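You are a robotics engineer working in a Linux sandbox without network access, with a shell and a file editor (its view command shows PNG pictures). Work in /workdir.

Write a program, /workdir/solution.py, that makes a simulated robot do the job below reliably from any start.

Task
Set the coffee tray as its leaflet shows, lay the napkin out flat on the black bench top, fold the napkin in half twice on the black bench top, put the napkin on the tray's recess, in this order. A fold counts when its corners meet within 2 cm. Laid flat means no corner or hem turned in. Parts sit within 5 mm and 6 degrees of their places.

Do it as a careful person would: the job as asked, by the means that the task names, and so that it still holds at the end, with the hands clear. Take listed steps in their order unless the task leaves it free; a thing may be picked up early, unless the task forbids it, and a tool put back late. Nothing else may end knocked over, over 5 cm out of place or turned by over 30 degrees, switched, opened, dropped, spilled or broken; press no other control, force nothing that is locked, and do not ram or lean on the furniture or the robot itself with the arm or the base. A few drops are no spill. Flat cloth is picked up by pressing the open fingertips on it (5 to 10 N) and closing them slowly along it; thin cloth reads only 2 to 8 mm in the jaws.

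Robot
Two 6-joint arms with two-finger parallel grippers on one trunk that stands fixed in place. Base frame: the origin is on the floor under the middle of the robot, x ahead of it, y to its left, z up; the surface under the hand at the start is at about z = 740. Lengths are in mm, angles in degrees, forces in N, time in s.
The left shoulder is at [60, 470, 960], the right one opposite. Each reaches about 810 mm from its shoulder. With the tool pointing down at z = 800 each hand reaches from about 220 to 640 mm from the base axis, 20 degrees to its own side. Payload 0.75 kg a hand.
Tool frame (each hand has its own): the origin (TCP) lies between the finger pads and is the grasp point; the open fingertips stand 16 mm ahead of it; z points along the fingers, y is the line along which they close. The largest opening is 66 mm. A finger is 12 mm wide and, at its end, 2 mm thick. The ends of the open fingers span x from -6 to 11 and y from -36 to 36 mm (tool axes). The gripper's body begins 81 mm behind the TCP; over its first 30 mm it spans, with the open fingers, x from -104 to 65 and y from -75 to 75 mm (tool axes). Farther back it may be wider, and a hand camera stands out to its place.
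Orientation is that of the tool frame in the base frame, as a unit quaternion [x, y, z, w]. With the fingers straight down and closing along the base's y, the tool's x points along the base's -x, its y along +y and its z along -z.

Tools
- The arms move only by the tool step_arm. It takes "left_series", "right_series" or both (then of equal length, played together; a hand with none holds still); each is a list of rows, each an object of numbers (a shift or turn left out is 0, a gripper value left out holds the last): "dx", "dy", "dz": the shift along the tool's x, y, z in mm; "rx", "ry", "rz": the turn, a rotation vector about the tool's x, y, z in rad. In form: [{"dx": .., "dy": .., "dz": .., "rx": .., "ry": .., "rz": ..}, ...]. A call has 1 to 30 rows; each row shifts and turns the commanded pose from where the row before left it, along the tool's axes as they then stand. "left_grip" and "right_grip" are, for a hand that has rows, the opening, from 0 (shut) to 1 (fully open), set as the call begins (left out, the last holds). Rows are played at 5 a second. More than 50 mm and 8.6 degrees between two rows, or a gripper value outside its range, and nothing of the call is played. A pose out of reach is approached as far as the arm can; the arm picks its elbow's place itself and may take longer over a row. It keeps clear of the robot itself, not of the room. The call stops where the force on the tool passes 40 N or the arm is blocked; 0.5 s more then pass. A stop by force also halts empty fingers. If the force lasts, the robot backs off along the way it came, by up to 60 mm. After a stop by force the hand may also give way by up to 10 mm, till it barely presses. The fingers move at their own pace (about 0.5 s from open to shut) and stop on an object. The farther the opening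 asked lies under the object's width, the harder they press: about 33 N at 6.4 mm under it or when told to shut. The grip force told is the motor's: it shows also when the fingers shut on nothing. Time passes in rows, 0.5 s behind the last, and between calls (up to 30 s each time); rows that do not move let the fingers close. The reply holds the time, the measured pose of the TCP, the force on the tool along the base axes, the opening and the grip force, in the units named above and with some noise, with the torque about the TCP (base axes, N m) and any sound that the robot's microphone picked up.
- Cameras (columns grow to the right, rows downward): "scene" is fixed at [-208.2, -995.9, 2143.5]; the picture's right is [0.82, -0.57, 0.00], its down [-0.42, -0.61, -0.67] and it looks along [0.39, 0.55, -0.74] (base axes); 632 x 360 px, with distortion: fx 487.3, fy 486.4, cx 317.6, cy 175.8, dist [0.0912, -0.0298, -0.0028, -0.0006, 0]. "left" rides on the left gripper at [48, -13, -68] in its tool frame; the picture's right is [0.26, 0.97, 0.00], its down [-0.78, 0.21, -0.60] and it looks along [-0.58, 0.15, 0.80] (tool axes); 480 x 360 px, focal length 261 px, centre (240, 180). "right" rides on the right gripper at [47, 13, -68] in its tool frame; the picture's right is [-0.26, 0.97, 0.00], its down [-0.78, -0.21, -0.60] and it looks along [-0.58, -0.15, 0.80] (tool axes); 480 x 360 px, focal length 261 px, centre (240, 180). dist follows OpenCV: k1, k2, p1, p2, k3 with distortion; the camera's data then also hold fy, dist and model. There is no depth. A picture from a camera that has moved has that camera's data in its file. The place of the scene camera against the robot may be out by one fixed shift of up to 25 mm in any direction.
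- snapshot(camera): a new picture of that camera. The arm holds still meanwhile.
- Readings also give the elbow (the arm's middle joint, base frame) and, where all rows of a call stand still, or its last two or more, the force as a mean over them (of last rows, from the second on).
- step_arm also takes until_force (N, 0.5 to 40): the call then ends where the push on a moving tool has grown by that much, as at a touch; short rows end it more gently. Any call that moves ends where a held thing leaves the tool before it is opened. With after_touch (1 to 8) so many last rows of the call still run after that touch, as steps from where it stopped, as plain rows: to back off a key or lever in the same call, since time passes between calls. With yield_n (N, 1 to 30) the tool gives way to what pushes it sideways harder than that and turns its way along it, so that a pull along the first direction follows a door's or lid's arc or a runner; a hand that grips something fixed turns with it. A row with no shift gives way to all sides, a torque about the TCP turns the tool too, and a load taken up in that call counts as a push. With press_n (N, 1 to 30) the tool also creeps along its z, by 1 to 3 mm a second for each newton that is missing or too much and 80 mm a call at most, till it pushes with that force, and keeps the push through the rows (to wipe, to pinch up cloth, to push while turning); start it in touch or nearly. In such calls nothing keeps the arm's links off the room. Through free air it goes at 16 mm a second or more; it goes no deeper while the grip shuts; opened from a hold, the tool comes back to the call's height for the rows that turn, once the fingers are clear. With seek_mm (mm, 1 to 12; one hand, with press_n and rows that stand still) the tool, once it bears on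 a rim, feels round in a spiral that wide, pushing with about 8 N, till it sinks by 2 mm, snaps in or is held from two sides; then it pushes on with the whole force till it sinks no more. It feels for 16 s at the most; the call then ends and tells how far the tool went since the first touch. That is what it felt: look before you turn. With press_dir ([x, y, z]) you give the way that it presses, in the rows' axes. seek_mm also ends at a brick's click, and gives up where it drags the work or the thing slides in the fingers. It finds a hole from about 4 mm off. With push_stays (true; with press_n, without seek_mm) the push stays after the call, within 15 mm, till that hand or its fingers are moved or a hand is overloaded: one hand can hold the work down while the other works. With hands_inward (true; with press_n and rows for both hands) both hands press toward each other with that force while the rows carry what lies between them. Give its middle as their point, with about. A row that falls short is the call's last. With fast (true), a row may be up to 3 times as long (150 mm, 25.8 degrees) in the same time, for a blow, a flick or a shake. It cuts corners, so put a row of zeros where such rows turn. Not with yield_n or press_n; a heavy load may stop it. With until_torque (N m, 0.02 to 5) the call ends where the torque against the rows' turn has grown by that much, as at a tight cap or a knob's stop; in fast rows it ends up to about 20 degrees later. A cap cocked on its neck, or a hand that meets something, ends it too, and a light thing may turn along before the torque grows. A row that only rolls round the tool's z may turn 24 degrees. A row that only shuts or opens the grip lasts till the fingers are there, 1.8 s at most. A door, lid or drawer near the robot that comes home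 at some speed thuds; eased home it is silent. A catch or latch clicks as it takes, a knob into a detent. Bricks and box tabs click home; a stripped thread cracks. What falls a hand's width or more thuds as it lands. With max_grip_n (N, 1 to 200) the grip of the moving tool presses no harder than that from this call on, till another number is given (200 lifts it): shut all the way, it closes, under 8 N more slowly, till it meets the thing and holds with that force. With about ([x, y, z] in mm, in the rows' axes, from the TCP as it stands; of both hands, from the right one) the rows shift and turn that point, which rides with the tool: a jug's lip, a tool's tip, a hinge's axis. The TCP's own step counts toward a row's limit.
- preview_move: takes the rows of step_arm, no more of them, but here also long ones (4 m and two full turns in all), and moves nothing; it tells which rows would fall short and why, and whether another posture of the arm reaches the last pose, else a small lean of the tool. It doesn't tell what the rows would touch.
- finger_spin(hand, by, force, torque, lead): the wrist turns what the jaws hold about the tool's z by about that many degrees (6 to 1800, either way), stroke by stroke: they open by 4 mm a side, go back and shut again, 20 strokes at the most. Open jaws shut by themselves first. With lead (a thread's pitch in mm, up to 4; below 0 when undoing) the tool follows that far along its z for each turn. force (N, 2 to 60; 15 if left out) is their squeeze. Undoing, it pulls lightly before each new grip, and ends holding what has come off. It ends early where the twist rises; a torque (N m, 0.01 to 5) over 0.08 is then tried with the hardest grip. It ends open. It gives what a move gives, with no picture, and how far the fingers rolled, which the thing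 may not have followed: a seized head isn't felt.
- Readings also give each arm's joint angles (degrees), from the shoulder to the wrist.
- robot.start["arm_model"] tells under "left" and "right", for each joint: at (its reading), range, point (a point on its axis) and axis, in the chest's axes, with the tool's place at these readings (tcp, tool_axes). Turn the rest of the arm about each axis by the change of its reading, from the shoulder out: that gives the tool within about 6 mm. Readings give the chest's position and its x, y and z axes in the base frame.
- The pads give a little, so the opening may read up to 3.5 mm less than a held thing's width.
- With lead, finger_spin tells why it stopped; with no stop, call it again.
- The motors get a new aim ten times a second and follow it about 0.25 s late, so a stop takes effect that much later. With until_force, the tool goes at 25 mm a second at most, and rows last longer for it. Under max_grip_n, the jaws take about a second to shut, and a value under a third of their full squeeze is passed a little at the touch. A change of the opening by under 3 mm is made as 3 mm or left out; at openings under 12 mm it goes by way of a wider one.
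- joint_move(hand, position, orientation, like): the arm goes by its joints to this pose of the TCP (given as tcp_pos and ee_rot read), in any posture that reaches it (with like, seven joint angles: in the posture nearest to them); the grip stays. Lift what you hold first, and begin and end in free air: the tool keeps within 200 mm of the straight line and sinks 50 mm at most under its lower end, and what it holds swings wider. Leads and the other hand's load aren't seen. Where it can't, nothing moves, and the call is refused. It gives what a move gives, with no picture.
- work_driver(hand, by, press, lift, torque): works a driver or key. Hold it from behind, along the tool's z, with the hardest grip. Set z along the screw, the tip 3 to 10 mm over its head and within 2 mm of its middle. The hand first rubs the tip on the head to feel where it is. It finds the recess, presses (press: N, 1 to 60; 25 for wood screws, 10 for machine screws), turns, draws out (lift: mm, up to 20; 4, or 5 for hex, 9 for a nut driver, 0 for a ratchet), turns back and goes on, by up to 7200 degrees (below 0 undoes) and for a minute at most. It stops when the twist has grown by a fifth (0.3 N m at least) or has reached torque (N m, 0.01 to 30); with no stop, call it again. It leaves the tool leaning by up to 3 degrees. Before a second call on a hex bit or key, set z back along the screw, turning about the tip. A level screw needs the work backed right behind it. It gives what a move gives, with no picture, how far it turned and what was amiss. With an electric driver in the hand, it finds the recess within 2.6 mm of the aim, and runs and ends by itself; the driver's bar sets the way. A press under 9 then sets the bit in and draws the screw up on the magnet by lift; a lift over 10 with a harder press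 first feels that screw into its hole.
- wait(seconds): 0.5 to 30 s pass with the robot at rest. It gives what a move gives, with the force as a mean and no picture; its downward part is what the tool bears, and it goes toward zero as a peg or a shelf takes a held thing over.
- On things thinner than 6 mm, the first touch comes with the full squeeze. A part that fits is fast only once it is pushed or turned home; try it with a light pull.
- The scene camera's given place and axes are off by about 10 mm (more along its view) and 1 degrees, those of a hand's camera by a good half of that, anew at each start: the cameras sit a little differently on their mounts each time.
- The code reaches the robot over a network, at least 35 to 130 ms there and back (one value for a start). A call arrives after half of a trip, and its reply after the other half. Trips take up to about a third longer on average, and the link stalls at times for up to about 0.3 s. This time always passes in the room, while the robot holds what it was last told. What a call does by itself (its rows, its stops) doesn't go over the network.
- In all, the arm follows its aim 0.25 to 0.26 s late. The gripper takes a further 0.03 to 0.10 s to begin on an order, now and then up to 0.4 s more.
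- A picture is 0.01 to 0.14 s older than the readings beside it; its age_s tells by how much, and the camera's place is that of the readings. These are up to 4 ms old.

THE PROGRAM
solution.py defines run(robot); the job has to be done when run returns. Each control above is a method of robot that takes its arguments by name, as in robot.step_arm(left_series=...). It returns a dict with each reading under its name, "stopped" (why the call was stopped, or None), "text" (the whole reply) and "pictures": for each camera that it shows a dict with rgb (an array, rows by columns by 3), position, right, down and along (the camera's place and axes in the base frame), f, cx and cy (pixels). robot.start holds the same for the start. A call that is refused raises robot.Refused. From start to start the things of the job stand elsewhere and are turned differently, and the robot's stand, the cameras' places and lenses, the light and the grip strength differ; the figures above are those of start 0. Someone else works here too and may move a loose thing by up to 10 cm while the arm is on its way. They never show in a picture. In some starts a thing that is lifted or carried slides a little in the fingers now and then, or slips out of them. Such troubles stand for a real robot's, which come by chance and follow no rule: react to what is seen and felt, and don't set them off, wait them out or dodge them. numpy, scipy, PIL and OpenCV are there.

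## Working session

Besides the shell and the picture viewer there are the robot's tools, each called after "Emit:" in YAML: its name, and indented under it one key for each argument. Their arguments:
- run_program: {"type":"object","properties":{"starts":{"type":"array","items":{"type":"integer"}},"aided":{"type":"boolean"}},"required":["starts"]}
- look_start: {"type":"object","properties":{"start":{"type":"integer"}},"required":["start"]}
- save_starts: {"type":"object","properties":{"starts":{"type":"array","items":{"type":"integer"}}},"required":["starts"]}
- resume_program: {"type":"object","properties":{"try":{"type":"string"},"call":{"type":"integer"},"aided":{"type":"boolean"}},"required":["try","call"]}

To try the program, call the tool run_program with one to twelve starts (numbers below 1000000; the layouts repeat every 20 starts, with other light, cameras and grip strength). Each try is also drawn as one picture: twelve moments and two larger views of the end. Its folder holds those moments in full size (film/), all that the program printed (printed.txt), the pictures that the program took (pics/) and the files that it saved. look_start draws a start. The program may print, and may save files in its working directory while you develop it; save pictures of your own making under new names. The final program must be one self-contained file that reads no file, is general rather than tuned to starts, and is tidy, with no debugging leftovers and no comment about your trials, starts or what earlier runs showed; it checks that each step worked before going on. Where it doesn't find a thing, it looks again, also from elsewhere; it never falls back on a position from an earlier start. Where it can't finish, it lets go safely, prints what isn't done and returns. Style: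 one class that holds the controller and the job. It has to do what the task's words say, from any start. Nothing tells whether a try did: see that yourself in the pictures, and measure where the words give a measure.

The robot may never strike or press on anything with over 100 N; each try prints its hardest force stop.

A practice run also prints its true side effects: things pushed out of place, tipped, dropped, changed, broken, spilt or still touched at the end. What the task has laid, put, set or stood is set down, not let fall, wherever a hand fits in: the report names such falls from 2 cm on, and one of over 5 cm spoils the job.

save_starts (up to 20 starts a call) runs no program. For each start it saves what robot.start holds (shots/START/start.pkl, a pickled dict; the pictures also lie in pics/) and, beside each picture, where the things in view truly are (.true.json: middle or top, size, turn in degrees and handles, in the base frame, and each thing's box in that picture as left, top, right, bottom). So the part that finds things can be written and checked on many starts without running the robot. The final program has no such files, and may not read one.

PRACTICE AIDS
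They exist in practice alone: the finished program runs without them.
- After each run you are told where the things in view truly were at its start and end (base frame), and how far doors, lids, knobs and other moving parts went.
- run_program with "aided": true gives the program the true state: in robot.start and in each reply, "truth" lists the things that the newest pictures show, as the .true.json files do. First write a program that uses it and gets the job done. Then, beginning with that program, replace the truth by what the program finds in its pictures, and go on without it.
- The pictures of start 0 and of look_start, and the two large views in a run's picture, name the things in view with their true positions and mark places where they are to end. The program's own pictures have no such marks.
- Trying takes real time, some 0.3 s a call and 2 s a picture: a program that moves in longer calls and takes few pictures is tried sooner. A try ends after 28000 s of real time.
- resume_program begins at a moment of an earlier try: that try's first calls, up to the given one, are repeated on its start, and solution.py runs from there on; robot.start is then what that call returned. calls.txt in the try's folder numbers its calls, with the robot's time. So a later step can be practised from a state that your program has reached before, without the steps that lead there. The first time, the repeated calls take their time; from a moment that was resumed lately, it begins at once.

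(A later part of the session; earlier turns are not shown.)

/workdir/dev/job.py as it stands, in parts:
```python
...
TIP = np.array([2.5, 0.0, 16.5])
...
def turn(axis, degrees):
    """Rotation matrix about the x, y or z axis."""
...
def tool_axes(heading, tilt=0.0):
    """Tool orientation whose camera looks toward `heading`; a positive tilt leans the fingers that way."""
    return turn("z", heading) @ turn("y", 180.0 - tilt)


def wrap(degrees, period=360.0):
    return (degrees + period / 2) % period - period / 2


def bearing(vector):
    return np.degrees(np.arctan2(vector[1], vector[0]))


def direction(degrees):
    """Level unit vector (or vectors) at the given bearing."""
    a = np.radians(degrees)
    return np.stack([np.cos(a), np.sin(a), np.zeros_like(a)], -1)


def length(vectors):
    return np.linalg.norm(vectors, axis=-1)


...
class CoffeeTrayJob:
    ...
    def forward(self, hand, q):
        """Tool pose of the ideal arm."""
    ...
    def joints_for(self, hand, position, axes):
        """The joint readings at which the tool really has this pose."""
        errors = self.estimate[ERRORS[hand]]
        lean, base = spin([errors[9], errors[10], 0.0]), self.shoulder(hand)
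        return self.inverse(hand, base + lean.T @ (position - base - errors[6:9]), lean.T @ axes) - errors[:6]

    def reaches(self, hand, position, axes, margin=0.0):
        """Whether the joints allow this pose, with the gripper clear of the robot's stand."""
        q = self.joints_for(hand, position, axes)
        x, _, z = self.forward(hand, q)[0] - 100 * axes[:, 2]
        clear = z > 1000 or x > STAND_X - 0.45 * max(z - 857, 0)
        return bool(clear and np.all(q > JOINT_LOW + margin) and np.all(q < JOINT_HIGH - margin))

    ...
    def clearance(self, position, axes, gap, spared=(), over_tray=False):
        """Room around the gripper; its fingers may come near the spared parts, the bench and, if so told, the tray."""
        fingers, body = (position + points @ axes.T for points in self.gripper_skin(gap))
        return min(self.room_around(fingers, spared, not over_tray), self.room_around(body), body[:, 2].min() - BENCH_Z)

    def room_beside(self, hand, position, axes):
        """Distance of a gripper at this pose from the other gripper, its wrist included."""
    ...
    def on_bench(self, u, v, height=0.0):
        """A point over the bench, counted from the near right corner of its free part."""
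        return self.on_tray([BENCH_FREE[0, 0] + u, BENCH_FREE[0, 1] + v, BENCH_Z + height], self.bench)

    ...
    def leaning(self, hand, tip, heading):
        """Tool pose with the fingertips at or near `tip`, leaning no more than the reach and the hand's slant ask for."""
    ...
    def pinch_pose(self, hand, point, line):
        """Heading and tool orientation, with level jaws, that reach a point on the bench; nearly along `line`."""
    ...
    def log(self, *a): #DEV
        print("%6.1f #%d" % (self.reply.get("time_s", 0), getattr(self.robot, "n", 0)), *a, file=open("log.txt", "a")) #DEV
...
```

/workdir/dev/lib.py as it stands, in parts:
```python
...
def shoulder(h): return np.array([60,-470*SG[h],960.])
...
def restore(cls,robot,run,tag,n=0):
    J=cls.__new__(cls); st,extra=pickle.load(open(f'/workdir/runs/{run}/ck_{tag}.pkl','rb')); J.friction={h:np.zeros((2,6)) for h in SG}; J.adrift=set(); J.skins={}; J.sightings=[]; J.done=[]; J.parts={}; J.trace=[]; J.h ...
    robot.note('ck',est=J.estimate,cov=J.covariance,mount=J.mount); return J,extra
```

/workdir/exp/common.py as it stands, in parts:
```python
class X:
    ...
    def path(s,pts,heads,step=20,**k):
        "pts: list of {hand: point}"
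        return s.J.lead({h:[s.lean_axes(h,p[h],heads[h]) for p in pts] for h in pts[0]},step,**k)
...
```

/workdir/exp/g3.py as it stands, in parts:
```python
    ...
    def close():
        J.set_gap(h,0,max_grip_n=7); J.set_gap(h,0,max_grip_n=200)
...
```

```bash
cd /workdir; cat dev/seq.py dev/holds.py dev/all.py dev/m.py dev/f.sh dev/go.sh; python3 dev/seq.py 088 | cut -c1-600; ls runs/088_start0 | head -80
```

```text
"seq.py RUN : one line per start with the sequence of events"
import sys,glob,re
for d in sorted(glob.glob('/workdir/runs/%s_*'%sys.argv[1])):
    o=[]
    for l in open(d+'/log.txt'):
        m=re.match(r'\s*[\d.]+ #(\d+) (.*)',l)
        if not m: continue
        n,t=m[1],m[2]
        if t.startswith('TY'): o.append('ty'+t.split()[1])
        elif t.startswith('TRUTH survey'): last=t; o.append('%d/%d'%(float(t.split()[2])*100,float(t.split()[-2])*100))
        elif t.startswith('CHECKPOINT c') and not t.startswith('CHECKPOINT cal'): o.append('@'+n)
        elif t.startswith('hem'): o.append('H')
        elif t.startswith('tail'): o.append('T'+t.split()[-2])
        elif t.startswith('firm'): o.append(t.split()[1][0]+('+' if .7<float(t.split()[2])<15 else '-'))
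        elif t.startswith('LAY'): o.append('<'+t.split()[1][0].upper()+t.split()[2]+'>')
        elif t.startswith('DRAG'): o.append('d'+t.split()[1])
        elif t.startswith('present'): o.append('P')
        elif t.startswith('CHECKPOINT flat'): o.append('FLAT@'+n)
        elif t.startswith('lower'): o.append('low'+t.split()[-1])
        elif t.startswith('SHAPE'): o.append('S'+t.split('true')[1].replace(' ',''))
        elif t.startswith('OFF'): o.append(t.replace(' ',''))
        elif t.startswith('STOPPED'): o.append('STOP')
        elif t.startswith('RESULT'): o.append(t[:40])
    print(d.split('_')[-1],' '.join(o))
"holds.py RUN : for each lay, the true corners' distances from the hands before and after"
import sys,glob,re; sys.path.insert(0,'/workdir/dev')
from lib import *
def calls(d):
    out=[]
    for name,kw,r in load(d+'/log.pkl'):
        if name!='note': r.pop('pictures',None); out.append(r)
    return out
def nap(r): return next((t for t in r.get('truth') or [] if t['name']=='napkin'),None)
def tip(r,h): p,R=pose(r,h); return p+R@[2.5,0,16.5]
if __name__=='__main__':
  for d in sorted(glob.glob('/workdir/runs/%s_*'%sys.argv[1])):
    C=calls(d); lines=open(d+'/log.txt').read().split('\n')
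    for i,l in enumerate(lines):
        m=re.match(r'\s*[\d.]+ #(\d+) LAY (\w+) (\d+)',l)
        if not m: continue
        n=int(m[1]); k=n+1
        while 'left_tcp_pos' not in C[n]: n-=1
        while k+1<len(C) and 'left_tcp_pos' in C[k+1] and C[k+1]['left_finger_gap']<15 and C[k+1]['right_finger_gap']<15 and k<n+2: k+=1
        res=next((x.split()[4] for x in lines[i:] if 'TRUTH survey' in x),'')
        s=''
        for h in('right','left'):
            t=nap(C[k])
            if t:
                D=np.linalg.norm(np.array(t['own_corners'])-tip(C[k],h),axis=1); o=np.argsort(D)
                s+=' %s c%d:%3d c%d:%3d g%.1f>%.1f |'%(h[0],o[0],D[o[0]],o[1],D[o[1]],C[n][h+'_finger_gap'],C[k][h+'_finger_gap'])
        print(d.split('start')[1],n,m[2][0],m[3],s,res)
"all.py cols scale pattern rundir... : one row per run of its maps matching pattern"
import sys,glob,re,cv2,numpy as np
cols,scale,pat=int(sys.argv[1]),float(sys.argv[2]),sys.argv[3]; rows=[]
D=[d for a in sys.argv[4:] for d in sorted(glob.glob('/workdir/runs/%s*'%a),key=lambda d:int(d.split('start')[1]))]
for d in D:
    M=sorted([m for m in glob.glob(d+'/map_*') if re.search(pat,m.split('/')[-1])],key=lambda m:int(re.search(r'map_(\d+)',m)[1])); row=[]
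    for m in M[:cols]:
        im=cv2.imread(m)[10:440,50:510]
        im=cv2.resize(im,None,fx=scale,fy=scale,interpolation=cv2.INTER_AREA); cv2.putText(im,d.split('start')[1]+' '+m.split('map_')[1][:-4],(2,im.shape[0]-4),0,.4,(0,255,255)); row.append(im)
    if row: rows.append(np.hstack(row+[0*row[0]]*(cols-len(row))))
cv2.imwrite('/tmp/m.png',np.vstack(rows))
"m.py cols scale RUN pattern : montage of the maps and peeks of a run"
import sys,glob,re,cv2,numpy as np
cols,scale,run,pat=int(sys.argv[1]),float(sys.argv[2]),sys.argv[3],sys.argv[4]
F=[f for d in sorted(glob.glob('/workdir/runs/%s*'%run)) for f in sorted(glob.glob(d+'/map_*')+glob.glob(d+'/peek_*')+glob.glob(d+'/air_*'),key=lambda m:int(re.search(r'_(\d+)_',m.split('/')[-1])[1])) if re.search(pat,f.split('/')[-1])]
ims=[]
for f in F:
    im=cv2.imread(f); im=im[0:450,40:520] if 'map_' in f else im; c=np.zeros((450 if any('map_' in g for g in F) else 360,480,3),np.uint8)
    if im.shape[1]>480: im=im[:,76:556]
    c[:im.shape[0],:im.shape[1]]=im; c=cv2.resize(c,None,fx=scale,fy=scale,interpolation=cv2.INTER_AREA); cv2.putText(c,f.split('start')[1][:-4].replace('/map','').replace('/peek',''),(2,c.shape[0]-4),0,.4,(0,255,255)); ims.append(c)
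ims+=[0*ims[0]]*(-len(ims)%cols)
cv2.imwrite('/tmp/m.png',np.vstack([np.hstack(ims[k:k+cols]) for k in range(0,len(ims),cols)]))
#!/bin/bash
# f.sh pattern RUN... : terse lines
p=$1; shift
for r in "$@"; do for d in /workdir/runs/${r}_*; do echo "== $(basename $d)"; grep -hE "$p" $d/log.txt | grep -v CHECKPOINT | sed -E 's/^ *[0-9.]+ //;s/, /,/g;s/np.float64//g;s/np.int64//g;s/([1-9][0-9]*\.[0-9])[0-9]*/\1/g;s/(\b0\.[0-9][0-9])[0-9]*/\1/g;s/\.0\b//g;s/tips \[\[[-0-9]+,-3[0-9]+,2[0-9]+\],/L[/' | cut -c1-${W:-150}; done; done
#!/bin/bash
# go.sh exp/X.py : build and dry-run on a flat napkin
cd /workdir; python3 dev/build.py $1; DRY="048_start7 flat" timeout 500 python3 dev/dry.py 048_start7 158 2>&1 | tail -${2:-4}
start0 ty-72 21/21 @45 H l+ T226 31/33 @63 H l+ T313 T342 T306 r+ <T261> 44/47 l+ <A246> 60/62 @139 r+ l- l+ <T246> 84/84 @187 d0 87/87 d2 90/91 d2 92/92 d1 95/95 d3 95/95 d1 96/96 d2 97/98 d0 98/98 d3 98/97 FLAT@299 r+ l+ low276 S[18,22,282,285,286,288] l+ S[10,28,29,29,31,57] 27/27 @373 H l+ T170 22/23 @392 H l+ T343 T352 r+ <T290> 41/47 l+ <A243> STOP RESULT budget
start1 ty-72 22/23 @46 H l+ T245 33/34 @64 H l+ T336 r+ <T290> 35/39 l+ <A246> 42/43 @121 H l+ T269 34/35 @140 H l+ T239 45/46 @159 H l+ T313 r+ <T283> 49/52 l+ <A246> 46/47 @212 H l+ T374 T363 r+ <T290> 34/39 37/40 @260 H l+ T316 T315 r+ <T269> 56/61 l+ <A246> 84/83 @320 r- r+ l+ <A246> 54/54 @362 H l+ T236 38/38 @381 H l+ T290 T286 r+ <T240> 45/48 l+ <A245> RESULT budget
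start10 ty-172 20/22 @45 H l+ T138 20/21 @66 H l+ T307 r+ <T260> 55/63 l+ <A246> STOP 61/62 @115 r+ l+ <A246> 76/76 @148 r+ l+ <T246> STOP 65/67 @183 r+ STOP l- l+ <A246> 39/40 @230 H l+ T288 r+ <T240> 38/46 l+ <A246> 38/38 @282 H l+ T145 23/23 @302 H l+ T206 28/30 @321 H l+ T208 20/21 @340 H l+ T209 32/33 @359 H l+ T229 28/28 @377 H l+ T362 r+ <T290> 28/32 l+ <A246> 94/93 @426 d2 96/96 FLAT@438 r+ l+ <T250> RESULT budget
start11 ty-72 22/23 @46 H l+ T269 40/42 @65 H l+ T249 32/33 @83 H l+ T302 r+ <T262> 51/55 l+ <A246> 51/52 @132 H l+ T339 T320 T279 35/37 @178 H l+ T269 30/31 @196 H l+ T272 r+ <T240> 40/43 l+ <A246> 28/32 @246 H l+ STOP 32/34 @262 H l+ T346 T338 r+ <T290> 36/40 38/41 @311 H l+ T262 22/24 @329 H l+ T218 33/35 @349 H l- H l+ T297 r+ <T255> 39/43 l+ <A246> 33/35 @409 H l+ T164 18/20 @429 H l+ T213 RESULT budget
start12 ty-72 25/27 @45 H l+ T204 22/24 @63 H l+ T270 34/36 @82 H l+ T259 28/28 @101 H l+ T239 34/34 @120 H l+ T241 28/28 @140 H l+ T303 r- r+ <T251> 47/49 l+ <A246> 59/60 @200 r+ l+ <A169> 42/43 @231 H l+ T185 24/26 @251 H l- H l+ T203 27/28 @280 H l+ T279 r+ <T240> 36/39 l+ <A246> 65/65 @329 r+ l+ <T246> 81/80 @366 d3 84/84 d1 84/84 d3 87/87 d1 84/83 d2 89/88 d3 88/87 d1 87/86 P 90/88 r+ l- l+ <A246> RESULT budget
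start13 ty28 25/26 @46 H l+ T307 T335 T332 38/39 @84 H l+ T324 T308 T324 28/31 @132 H l+ T291 T290 T272 31/33 @173 H l+ T240 32/33 @192 H l+ T272 T274 T276 28/31 @233 H l- H l+ T299 T303 r+ <T259> 28/32 l+ <A246> 61/61 @308 P 69/69 P 73/72 P 73/72 P 73/72 73/72 H l+ T277 T282 r+ <T272> STOP 32/35 @400 H l+ T222 34/35 @420 H l+ T170 RESULT budget
start2 ty-172 22/22 @45 H l+ T310 r+ <T270> 45/50 l+ <A246> 62/63 @95 r+ l+ <T213> 76/77 @133 r+ l+ <A246> 68/68 @165 r- r- r- 69/69 @205 r- r- r+ l+ <A246> 61/60 @262 r+ l- l+ <A246> STOP 48/48 @307 H l+ T229 25/26 @328 H l+ T216 33/33 @348 H l+ T225 28/28 @367 H l+ T274 r+ <T240> 56/64 l- l- l+ <A246> RESULT budget
start3 ty-172 23/24 @44 H l+ T258 28/28 @62 H l+ T304 r+ <T259> 36/42 l+ <A246> 47/48 @109 H l+ T315 r+ <T269> 37/42 l+ <A246> 47/47 @160 H l+ T302 r+ <T257> 28/40 l+ <A246> 61/62 @213 r+ l+ <A191> STOP 16/18 @247 H l+ T250 25/25 @265 H l+ T256 32/32 @284 H l+ T323 r+ <T272> 39/44 42/44 @319 H l+ T294 r+ <T240> 44/52 l+ <A246> STOP 51/53 @369 H l+ T282 r+ <T240> 42/46 l+ <A246> 37/38 @416 H l+ T258 33/35 @436 H l+ T237 RESULT budget
start33 ty28 25/26 @45 H l+ T338 T346 r+ <T290> STOP 36/38 l+ <A246> 88/89 @105 P 95/96 P 95/96 P 95/96 P 95/96 95/96 H l+ T311 T272 T268 36/37 @191 H l+ T192 28/28 @209 H l+ T392 T394 T395 39/42 @258 H l+ T266 30/32 @278 H l+ T199 28/30 @297 H l+ T351 T340 T338 31/33 @347 H l+ T315 T314 T311 37/39 @384 H l+ T184 33/34 @402 H l+ T184 24/26 @421 H l+ T214 RESULT budget
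start4 ty-72 24/26 @46 H l+ T208 22/23 @65 H l+ T274 r+ <T240> 31/33 l- l+ <A234> 69/71 @125 P 69/71 H l+ T295 r+ <T251> 19/21 20/23 @165 H l+ T234 33/36 @183 H l+ T290 r+ <T245> 50/52 l+ <A246> 80/80 @232 r+ l+ <T246> 79/80 @271 r+ l+ <A246> 73/74 @303 73/74 @315 73/74 @327 73/74 H l+ T286 r+ <T240> 51/55 l+ <A246> STOP 18/21 @384 H l+ T239 23/24 @402 H l+ T217 22/23 @421 H l+ T255 RESULT budget
start5 ty-172 22/22 @44 H l+ T275 r+ <T240> 20/31 l+ <A195> 63/63 @91 r- r+ l+ <T229> 74/75 @140 r+ l+ <A246> 52/52 @172 H l+ T212 35/37 @192 H l+ T282 r+ <T240> 47/54 l+ <A246> 76/76 @241 r+ l- l+ <T246> 93/93 @290 d1 98/96 d3 99/98 d2 98/97 d0 99/98 d1 99/98 d3 100/98 r+ l- l+ <A246> STOP 92/91 @405 d1 94/94 d2 97/97 d3 99/97 FLAT@443 r+ l+ STOP RESULT budget
start7 ty-172 22/23 @44 H l+ T378 r+ <T290> 28/36 l+ <A246> 33/33 @92 H l+ T267 32/33 @112 H l+ T177 22/24 @131 H l- H l+ T216 17/19 @160 H l+ T243 25/27 @179 H l+ T298 r+ <T255> 38/47 l+ <A246> 51/53 @227 H l+ T246 30/30 @246 H l+ T253 22/24 @265 H l+ T349 r+ <T290> 23/32 28/32 @301 H l- H l+ T353 r+ <T290> 33/42 l- l- l- 43/45 @382 H l+ T235 31/32 @400 H l+ T201 24/27 @419 H l+ T296 r+ <T244> 41/49 RESULT budget
calls.txt
ck_c139.pkl
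ck_c187.pkl
ck_c373.pkl
ck_c392.pkl
ck_c45.pkl
ck_c63.pkl
ck_cal.pkl
ck_f1_347.pkl
ck_f2_363.pkl
ck_flat299.pkl
ck_view336.pkl
film
film.png
log.pkl
log.txt
map_045_survey.png
map_056_nearr.png
map_063_survey.png
map_075_nearr.png
map_078_nearr.png
map_081_nearr.png
map_087_nearr.png
map_090_nearr.png
map_093_nearr.png
map_099_nearr.png
map_102_nearr.png
map_118_survey.png
map_120_nearl.png
map_139_survey.png
map_142_nearr.png
map_151_nearl.png
map_162_nearl.png
map_187_survey.png
map_199_survey.png
map_211_survey.png
map_223_survey.png
map_234_survey.png
map_247_survey.png
map_260_survey.png
map_272_survey.png
map_286_survey.png
map_299_survey.png
map_302_nearr.png
map_311_nearl.png
map_322_laid.png
map_324_laid.png
map_328_laid.png
map_330_laid.png
map_334_laid.png
map_336_laid.png
map_351_folded.png
map_367_folded.png
map_373_survey.png
map_385_nearr.png
map_392_survey.png
map_404_nearr.png
map_407_nearr.png
map_410_nearr.png
map_416_nearr.png
map_419_nearr.png
map_435_survey.png
map_437_nearl.png
pics
printed.txt
solution.py
```

View /workdir/start0/pics/000_scene.png

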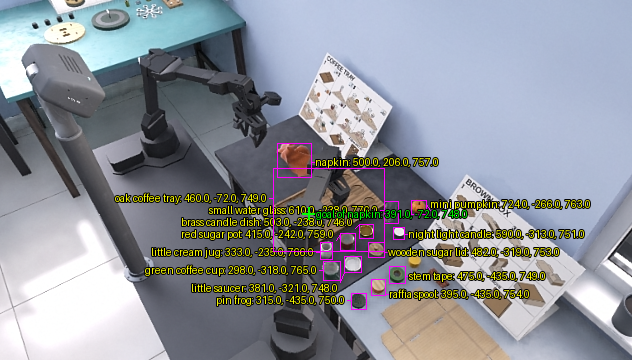

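```bash
cd /workdir; python3 - <<'E'
import glob,cv2,numpy as np,re
ims=[]
for d in sorted(glob.glob('runs/088_*'),key=lambda d:int(d.split('start')[1])):
    f=sorted(glob.glob(d+'/map_*survey*'))[0]
    im=cv2.imread(f)[130:400,130:400]; im=cv2.resize(im,None,fx=1.4,fy=1.4); cv2.putText(im,d.split('start')[1],(3,20),0,.6,(0,255,255)); ims.append(im)
cv2.imwrite('/tmp/m.png',np.vstack([np.hstack(ims[k:k+4]) for k in range(0,12,4)]))
E
```

```text
(no output)
```

View /tmp/m.png

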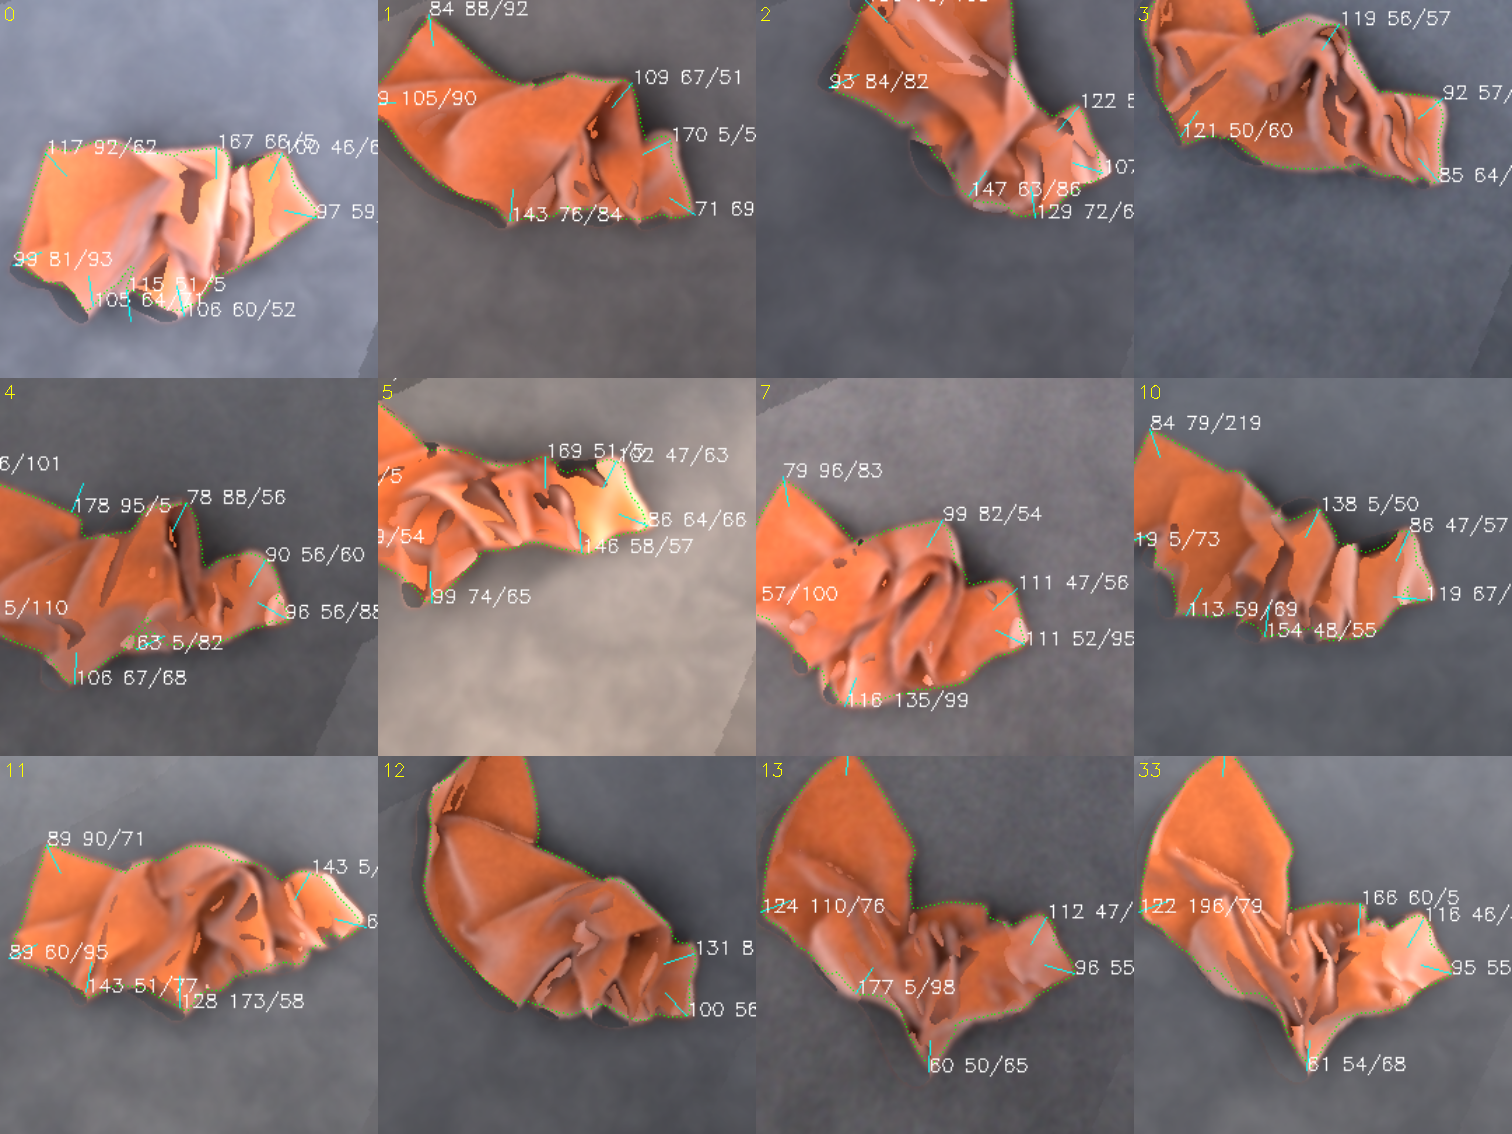

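```bash
cd /workdir; python3 - <<'E'
import glob,cv2,numpy as np,re
ims=[]
for d in sorted(glob.glob('runs/088_*'),key=lambda d:int(d.split('start')[1])):
    for l in open(d+'/log.txt'):
        m=re.match(r'\s*[\d.]+ #(\d+) tail .*\] (\d+) (\d+)',l)
        if m and int(m[2])>335:
            f=d+'/map_%03d_nearr.png'%int(m[1])
            im=cv2.imread(f)
            if im is None: continue
            im=im[0:360,50:410].copy(); im=cv2.resize(im,None,fx=.7,fy=.7); cv2.putText(im,d.split('start')[1]+' '+m[1]+' T'+m[2],(3,245),0,.5,(0,255,255)); ims.append(im)
print(len(ims)); ims=ims[:18]; ims+=[0*ims[0]]*(-len(ims)%6)
cv2.imwrite('/tmp/m.png',np.vstack([np.hstack(ims[k:k+6]) for k in range(0,len(ims),6)]))
E
ls exp | tr '\n' ' '; grep -l -i "trace\|max_grip_n=[123]\b" exp/*.py; which gcc cc g++ clang; nproc
```

```text
21
cloth1.py cloth2.py cloth3.py cloth4.py cloth5.py cloth6.py cloth7.py common.py d1.py f1.py f2.py f3.py f4.py f5.py f6.py flat0.py flat1.py flat2.py flat3.py flat4.py flat5.py g1.py g2.py g3.py h1.py hang.py k1.py n1.py p1.py p2.py p3.py p4.py r1.py r2.py r3.py r4.py r5.py r6.py r7.py r8.py s1.py s2.py shape.py t1.py exp/n1.py
2which: no gcc in (/usr/local/sbin:/usr/local/bin:/usr/sbin:/usr/bin:/sbin:/bin)
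which: no cc in (/usr/local/sbin:/usr/local/bin:/usr/sbin:/usr/bin:/sbin:/bin)
which: no g++ in (/usr/local/sbin:/usr/local/bin:/usr/sbin:/usr/bin:/sbin:/bin)
which: no clang in (/usr/local/sbin:/usr/local/bin:/usr/sbin:/usr/bin:/sbin:/bin)
```

View /tmp/m.png

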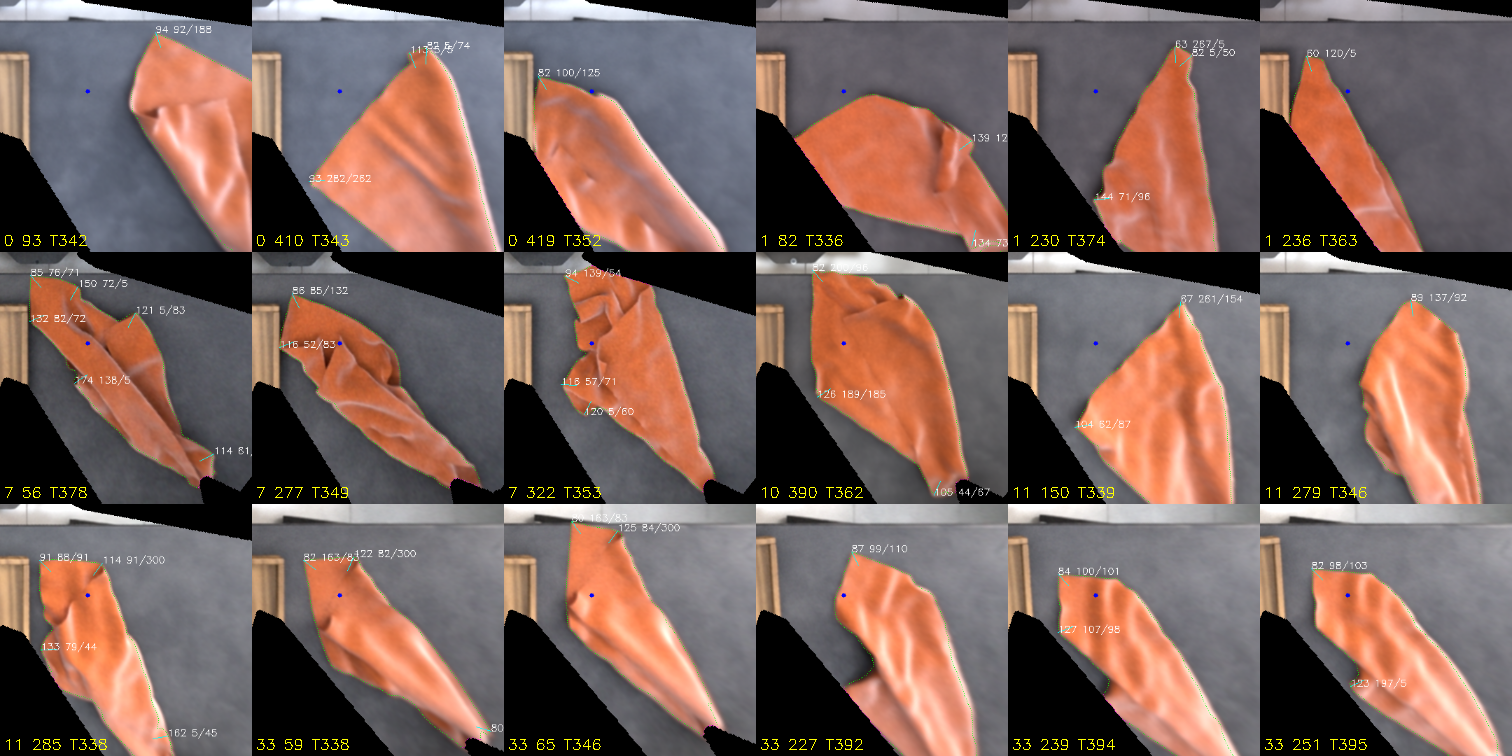

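```bash
cd /workdir; cat dev/replay.py dev/dry.py dev/build.py; ls runs/*/ck_cal.pkl | tr '\n' ' '; sed -n '/def finger_pieces/,/^$/p' src/*.py
```

```text
import sys; sys.path.insert(0,'/workdir/dev')
from lib import load, pickle
import job, numpy as np, cv2
from job import *
from mont import mont
np.set_printoptions(precision=2,suppress=True,linewidth=200)
class Fake:
    Refused=Exception
    def __init__(s,L): s.start=L[0][2]
def open_run(run):
    L=load(f'/workdir/runs/{run}/log.pkl')
    if L[1][0]=='note' and 'mount' in L[1][1]:
        J=CoffeeTrayJob.__new__(CoffeeTrayJob); J.mount=L[1][1]['mount']; J.reading={}; J.gap={'left':66,'right':66}; J.parts={}; J.held={'left':None,'right':None}; J.estimate=L[1][1]['est']
    else: J=CoffeeTrayJob(Fake(L))
    return L,J
def views(L,J,setcal=True):
    """yields (index, call number, view, last note)"""
    note=None; n=0
    for i,(name,kw,r) in enumerate(L):
        if name=='note':
            note=kw
            if setcal and 'est' in kw: J.estimate=kw['est'].copy(); J.covariance=kw['cov'].copy()
            continue
        n+=name!='start'
        if 'left_tcp_pos' in r: J.note(r)
        if name=='snapshot':
            v=J.make_view(kw['camera'],r['pictures'][kw['camera']]); v.raw=r['pictures'][kw['camera']]['rgb']; v.truth=r.get('truth'); v.n=n
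            yield i,n,v,note
def bgr(rgb): return np.clip(rgb,0,255).astype(np.uint8)[...,::-1].copy()
"""dry.py RUN CALL : runs solution.py against a crude stand-in (ideal arms, napkin drawn as a still quad) to catch coding errors"""
import sys,os,runpy,numpy as np,cv2,time; sys.path.insert(0,'/workdir/dev')
from lib import load,Rot
import job
L=load(f'/workdir/runs/{sys.argv[1]}/log.pkl'); N=int(sys.argv[2])
calls=[r for n,k,r in L if n!='note']; first=int(sys.argv[3]) if len(sys.argv)>3 else 0
calls=calls[:N-first+1]
class Dry:
    class Refused(Exception): pass
    def __init__(s):
        s.state=dict(next(r for r in calls[::-1] if 'left_tcp_pos' in r)); s.state.pop('pictures',None); s.start={**calls[0],**s.state}
        s.truth=next((r['truth'] for r in calls[::-1] if any(t['name']=='napkin' for t in r.get('truth') or [])),[])
        s.mount=job.CoffeeTrayJob(type('F',(),{'start':load('/workdir/runs/035_start2/log.pkl')[0][2]})).mount; s.n=0; s.rows=0
    def rep(s,**k): s.n+=1; return {**s.state,'stopped':None,'truth':s.truth,**k}
    def pose(s,h): return np.array(s.state[h+'_tcp_pos'],float),Rot.from_quat(s.state[h+'_ee_rot']).as_matrix()
    def step_arm(s,**kw):
        for h in ('left','right'):
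            p,R=s.pose(h)
            for r in kw.get(h+'_series',[]):
                d=np.array([r.get(k,0) for k in('dx','dy','dz')]); w=[r.get(k,0) for k in('rx','ry','rz')]
                assert np.linalg.norm(d)<50.01*(3 if kw.get('fast') else 1) and np.isfinite(d).all(); p=p+R@d; R=R@Rot.from_rotvec(w).as_matrix(); s.rows+=1
            s.state[h+'_tcp_pos']=p; s.state[h+'_ee_rot']=Rot.from_matrix(R).as_quat(); s.state[h+'_ft_force']=[0,0,float(np.clip(748-(p+16*R[:,2])[2],0,20))*3]; s.state.pop(h+'_mean force',None)
            if h+'_grip' in kw: s.state[h+'_finger_gap']=max(2,66*kw[h+'_grip'])
        return s.rep()
    def joint_move(s,hand,position,orientation,like=None): s.state[hand+'_tcp_pos']=position; s.state[hand+'_ee_rot']=orientation; return s.rep()
    def wait(s,**k): return s.rep()
    def snapshot(s,camera):
        h='left' if camera=='scene' else camera
        p,R=s.pose(h); e=p+R@s.mount[h][0]; A=R@s.mount[h][1]; im=np.full((360,480,3),70,np.uint8)
        for t in s.truth:
            if t['name']=='napkin':
                c=np.array(t['own_corners'],float); c=c if t['lies_open']>0.6 else np.array(t['centre'])+np.array([[-74,-74,0],[74,-74,0],[74,74,0],[-74,74,0]])*[1,2 if t['lies_open']>.35 else 1,1]; c[:,2]=741; l=(c-e)@A; l[:,2]=np.maximum(l[:,2],5); cv2.fillPoly(im,[(l[:,:2]/l[:,2:]*261+[240,180]).astype(np.int32)],(220,110,50))
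        s.n+=1; return dict(stopped=None,truth=s.truth,pictures={camera:dict(rgb=im,position=e,right=A[:,0],down=A[:,1],along=A[:,2],f=261,cx=240,cy=180)})
os.makedirs('/tmp/dry',exist_ok=True); os.chdir('/tmp/dry'); os.system('rm -f /tmp/dry/*'); r=Dry(); t=time.time()
runpy.run_path('/workdir/solution.py')['run'](r); print('dry ok: calls',r.n,'rows',r.rows,'cpu',round(time.time()-t))
"""build.py [experiment.py] : concatenates src into solution.py; with an experiment, appends it and records calls; 'final' strips #DEV lines"""
import sys,glob
src=''.join(open(f).read() for f in sorted(glob.glob('/workdir/src/*.py')))
arg=sys.argv[1] if len(sys.argv)>1 else None
open('/workdir/dev/job.py','w').write(src)
if arg=='final':
    open('/workdir/solution.py','w').write(''.join(l for l in src.splitlines(True) if '#DEV' not in l))
elif arg:
    pre="\nimport sys, time, pickle; sys.path.insert(0,'/workdir/dev')\nfrom lib import Rec, save, restore\nnp.set_printoptions(precision=2,suppress=True,linewidth=200)\n"
    open('/workdir/solution.py','w').write(src+pre+open(arg).read())
# undefined names / methods
import ast,builtins,re
code=open('/workdir/solution.py').read()
if "common.py" in code: code+='\n'+open('/workdir/exp/common.py').read()
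tree=ast.parse(code); known=set(dir(builtins))
for n in ast.walk(tree):
    if isinstance(n,(ast.FunctionDef,ast.ClassDef)): known.add(n.name)
    elif isinstance(n,ast.alias): known.add((n.asname or n.name).split('.')[0])
glob_=set(known)|{n.id for st in tree.body if not isinstance(st,(ast.FunctionDef,ast.ClassDef)) for n in ast.walk(st) if isinstance(n,ast.Name)}
def check(fn):
    loc={n.id for n in ast.walk(fn) if isinstance(n,ast.Name) and isinstance(n.ctx,ast.Store)}|{n.arg for n in ast.walk(fn) if isinstance(n,ast.arg)}|{n.name for n in ast.walk(fn) if isinstance(n,ast.ExceptHandler)}
    for n in ast.walk(fn):
        if isinstance(n,ast.Name) and n.id not in loc|glob_: print('UNDEFINED',n.id,'in',fn.name)
for st in tree.body:
    if isinstance(st,ast.FunctionDef): check(st)
    if isinstance(st,ast.ClassDef):
        for f in st.body:
            if isinstance(f,ast.FunctionDef): check(f)
attrs={n.attr for n in ast.walk(tree) if isinstance(n,ast.Attribute) and isinstance(n.ctx,ast.Store)}|known
for n in ast.walk(tree):
    if isinstance(n,ast.Attribute) and isinstance(n.value,ast.Name) and n.value.id in('self','J') and n.attr not in attrs and not n.attr.startswith('__'): print('NO ATTRIBUTE',n.attr,n.lineno)
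runs/013_start0/ck_cal.pkl runs/013_start2/ck_cal.pkl runs/021_start0/ck_cal.pkl runs/021_start13/ck_cal.pkl runs/021_start2/ck_cal.pkl runs/021_start4/ck_cal.pkl runs/021_start7/ck_cal.pkl runs/021_start9/ck_cal.pkl runs/022_start0/ck_cal.pkl runs/022_start13/ck_cal.pkl runs/022_start2/ck_cal.pkl runs/022_start4/ck_cal.pkl runs/024_start0/ck_cal.pkl runs/024_start2/ck_cal.pkl runs/024_start4/ck_cal.pkl runs/024_start7/ck_cal.pkl runs/027_start13/ck_cal.pkl runs/027_start18/ck_cal.pkl runs/027_start2/ck_cal.pkl runs/046_start0/ck_cal.pkl runs/046_start2/ck_cal.pkl runs/046_start4/ck_cal.pkl runs/046_start7/ck_cal.pkl runs/047_start0/ck_cal.pkl runs/047_start2/ck_cal.pkl runs/047_start4/ck_cal.pkl runs/047_start7/ck_cal.pkl runs/048_start13/ck_cal.pkl runs/048_start2/ck_cal.pkl runs/048_start4/ck_cal.pkl runs/048_start7/ck_cal.pkl runs/050_start13/ck_cal.pkl runs/050_start2/ck_cal.pkl runs/050_start4/ck_cal.pkl runs/050_start5/ck_cal.pkl runs/050_start9/ck_cal.pkl runs/051_start13/ck_cal.pkl runs/051_start2/ck_cal.pkl runs/051_start4/ck_cal.pkl runs/051_start5/ck_cal.pkl runs/051_start9/ck_cal.pkl runs/052_start0/ck_cal.pkl runs/052_start13/ck_cal.pkl runs/052_start2/ck_cal.pkl runs/052_start4/ck_cal.pkl runs/052_start5/ck_cal.pkl runs/052_start9/ck_cal.pkl runs/053_start0/ck_cal.pkl runs/053_start11/ck_cal.pkl runs/053_start13/ck_cal.pkl runs/053_start2/ck_cal.pkl runs/053_start4/ck_cal.pkl runs/053_start5/ck_cal.pkl runs/053_start7/ck_cal.pkl runs/053_start9/ck_cal.pkl runs/054_start0/ck_cal.pkl runs/054_start11/ck_cal.pkl runs/054_start2/ck_cal.pkl runs/054_start4/ck_cal.pkl runs/054_start5/ck_cal.pkl runs/054_start9/ck_cal.pkl runs/075_start0/ck_cal.pkl runs/075_start11/ck_cal.pkl runs/075_start13/ck_cal.pkl runs/075_start2/ck_cal.pkl runs/075_start4/ck_cal.pkl runs/075_start5/ck_cal.pkl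 runs/075_start7/ck_cal.pkl runs/075_start9/ck_cal.pkl runs/088_start0/ck_cal.pkl runs/088_start1/ck_cal.pkl runs/088_start10/ck_cal.pkl runs/088_start11/ck_cal.pkl runs/088_start12/ck_cal.pkl runs/088_start13/ck_cal.pkl runs/088_start2/ck_cal.pkl runs/088_start3/ck_cal.pkl runs/088_start33/ck_cal.pkl runs/088_start4/ck_cal.pkl runs/088_start5/ck_cal.pkl runs/088_start7/ck_cal.pkl     def finger_pieces(gap):
        """Corners of convex pieces that make up the fingers."""
        return [np.array([(x, side * (gap / 2 + y), z) for z, *spans in FINGER_SECTIONS[k:k + 2]
                          for x in spans[:2] for y in spans[2:]]) for side in (-1, 1) for k in (0, 1)]
```

```bash
cd /workdir; cp -r src dev/src_ctx12; python3 dev/build.py >/dev/null; cat > /tmp/close.py <<'E'
import sys; sys.path.insert(0,'/workdir/dev')
from replay import *
from lib import restore
class R0:
    start={}; n=0
    def note(s,*a,**k): pass
def put(J,h,pos,axes):
    J.reading[h]=J.forward(h,J.joints_for(h,pos,axes))
for run in ('088_start2','088_start0','088_start13'):
    J,_=restore(CoffeeTrayJob,R0(),run,'cal'); J.gap={'left':36,'right':3}
    print(run)
    for u,v in ((35,35),(50,50),(70,50),(100,50)):
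        A=J.on_bench(u,v,3); put(J,'left',np.array([270,440,1020.]),tool_axes(0))
        pp=J.pinch_pose('right',A,45); p,ax=J.leaning('right',A,45)
        print(' ',u,v,'pinch',pp and (round(pp[0]),round(np.degrees(np.arccos(-pp[1][2,2])))),'lean',round(np.degrees(np.arccos(-ax[2,2]))),'short',round(length(p+ax@TIP-A)))
    A=J.on_bench(50,50,3)
    for lean in (30,45,55):
        o=bearing(A-J.shoulder('right')); ax=tool_axes(o,lean)@turn('z',o-45); put(J,'right',A-ax@TIP,ax)
        s=' lean %d clr %d:'%(lean,J.clearance(A-ax@TIP,ax,0))
        for line in (90,0):
            s+=' | line %d'%line
            for d in (40,60,80,100,130):
                P=A+d*direction(line); P[2]=740; best=None
                for ch in (0,-15,15,-30,30):
                  for hd in (line-90+ch,line+90+ch):
                    for t in sorted(range(-45,52,5),key=abs):
                        a=tool_axes(hd,t); at=P-a@TIP
                        c=abs(t)+.7*abs(ch)
                        if best and c>=best[0]: break
                        if J.reaches('left',at,a,3) and J.clearance(at,a,46)>5 and J.room_beside('left',at,a)>10: best=(c,wrap(hd),t)
                s+=' %d:%s'%(d,best and '%d/%d'%best[1:])
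        print(s)
E
python3 /tmp/close.py
```

```text
088_start2
  35 35 pinch (45, 0) lean 0 short 0
  50 50 pinch (45, 0) lean 0 short 0
  70 50 pinch (45, 0) lean 0 short 0
  100 50 pinch (45, 0) lean 0 short 0
 lean 30 clr 7: | line 90 40:None 60:None 80:30/-5 100:0/0 130:0/0 | line 0 40:None 60:None 80:60/-20 100:90/-20 130:-90/10
 lean 45 clr -1: | line 90 40:None 60:30/-30 80:30/0 100:0/0 130:0/0 | line 0 40:None 60:60/-30 80:60/-5 100:90/0 130:-90/10
 lean 55 clr -7: | line 90 40:None 60:30/-25 80:30/0 100:0/0 130:0/0 | line 0 40:None 60:60/-25 80:60/0 100:90/0 130:-90/10
088_start0
  35 35 pinch (51, 3) lean 2 short 0
  50 50 pinch (45, 9) lean 7 short 0
  70 50 pinch (45, 12) lean 9 short 0
  100 50 pinch (45, 15) lean 13 short 0
 lean 30 clr 7: | line 90 40:None 60:None 80:30/-5 100:0/0 130:0/0 | line 0 40:None 60:None 80:75/-35 100:90/-20 130:-90/0
 lean 45 clr -2: | line 90 40:None 60:30/-35 80:30/0 100:0/0 130:0/0 | line 0 40:None 60:60/-35 80:60/-5 100:-90/0 130:-90/0
 lean 55 clr -7: | line 90 40:None 60:30/-25 80:30/0 100:0/0 130:0/0 | line 0 40:None 60:60/-25 80:60/0 100:-90/0 130:-90/0
088_start13
  35 35 pinch (99, 36) lean 20 short 85
  50 50 pinch None lean 20 short 125
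  70 50 pinch None lean 20 short 170
  100 50 pinch None lean 20 short 230
 lean 30 clr 7: | line 90 40:None 60:None 80:30/-5 100:0/0 130:0/0 | line 0 40:None 60:None 80:60/-25 100:90/-25 130:-90/0
 lean 45 clr -3: | line 90 40:None 60:30/-35 80:30/0 100:0/0 130:0/0 | line 0 40:None 60:60/-35 80:60/-5 100:90/-5 130:-90/0
 lean 55 clr -7: | line 90 40:None 60:30/-25 80:30/0 100:0/0 130:0/0 | line 0 40:None 60:60/-25 80:60/0 100:-90/0 130:-90/0
```

```bash
cd /workdir; cat > /tmp/reach.py <<'E'
exec(open('/tmp/close.py').read().split('for run in')[0])
for run,hu,hv in (('088_start2',45,85),('088_start0',45,50),('088_start13',26,30)):
    J,_=restore(CoffeeTrayJob,R0(),run,'cal'); J.gap={'left':3,'right':3}
    print(run)
    for z in (240,300,350,400):
        s='  z%d'%z
        for way in (0,90):
            for T in range(420,0,-5):
                A=J.on_bench(hu,hv,z)+T*direction(way); p,ax=J.leaning('right',A,45)
                if length(p+ax@TIP-A)<1: break
            s+=' way%d T%d lean%d'%(way,T,np.degrees(np.arccos(-ax[2,2])))
        print(s)
    for u,z in ((300,325),(375,300),(325,240),(85,12),(50,4)):
        A=J.on_bench(u,55,z); p,ax=J.leaning('right',A,45); B=A+246*direction(90); q,bx=J.leaning('left',B,-45); print('   old',u,z,(p+ax@TIP-A).round(),(q+bx@TIP-B).round())
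E
python3 /tmp/reach.py
```

```text
088_start2
  z240 way0 T390 lean94 way90 T270 lean94
  z300 way0 T370 lean74 way90 T250 lean73
  z350 way0 T360 lean77 way90 T245 lean77
  z400 way0 T350 lean82 way90 T235 lean81
   old 300 325 [0. 0. 0.] [0. 0. 0.]
   old 375 300 [0. 0. 0.] [0. 0. 0.]
   old 325 240 [ 0. -0.  0.] [0. 0. 0.]
   old 85 12 [0. 0. 0.] [0. 0. 0.]
   old 50 4 [0. 0. 0.] [0. 0. 0.]
088_start0
  z240 way0 T330 lean94 way90 T205 lean94
  z300 way0 T305 lean74 way90 T185 lean74
  z350 way0 T300 lean79 way90 T175 lean77
  z400 way0 T280 lean81 way90 T165 lean80
   old 300 325 [0. 0. 0.] [0. 0. 0.]
   old 375 300 [-14. -14.   0.] [0. 0. 0.]
   old 325 240 [ 0. -0.  0.] [0. 0. 0.]
   old 85 12 [0. 0. 0.] [0. 0. 0.]
   old 50 4 [0. 0. 0.] [0. 0. 0.]
088_start13
  z240 way0 T260 lean94 way90 T130 lean94
  z300 way0 T230 lean74 way90 T420 lean92
  z350 way0 T220 lean78 way90 T420 lean92
  z400 way0 T205 lean83 way90 T420 lean92
   old 300 325 [-33. -44.   0.] [0. 0. 0.]
   old 375 300 [-62. -72.   0.] [0. 0. 0.]
   old 325 240 [-31. -39.   0.] [0. 0. 0.]
   old 85 12 [ -74. -175.    0.] [0. 0. 0.]
   old 50 4 [ -41. -113.    0.] [0. 0. 0.]
```

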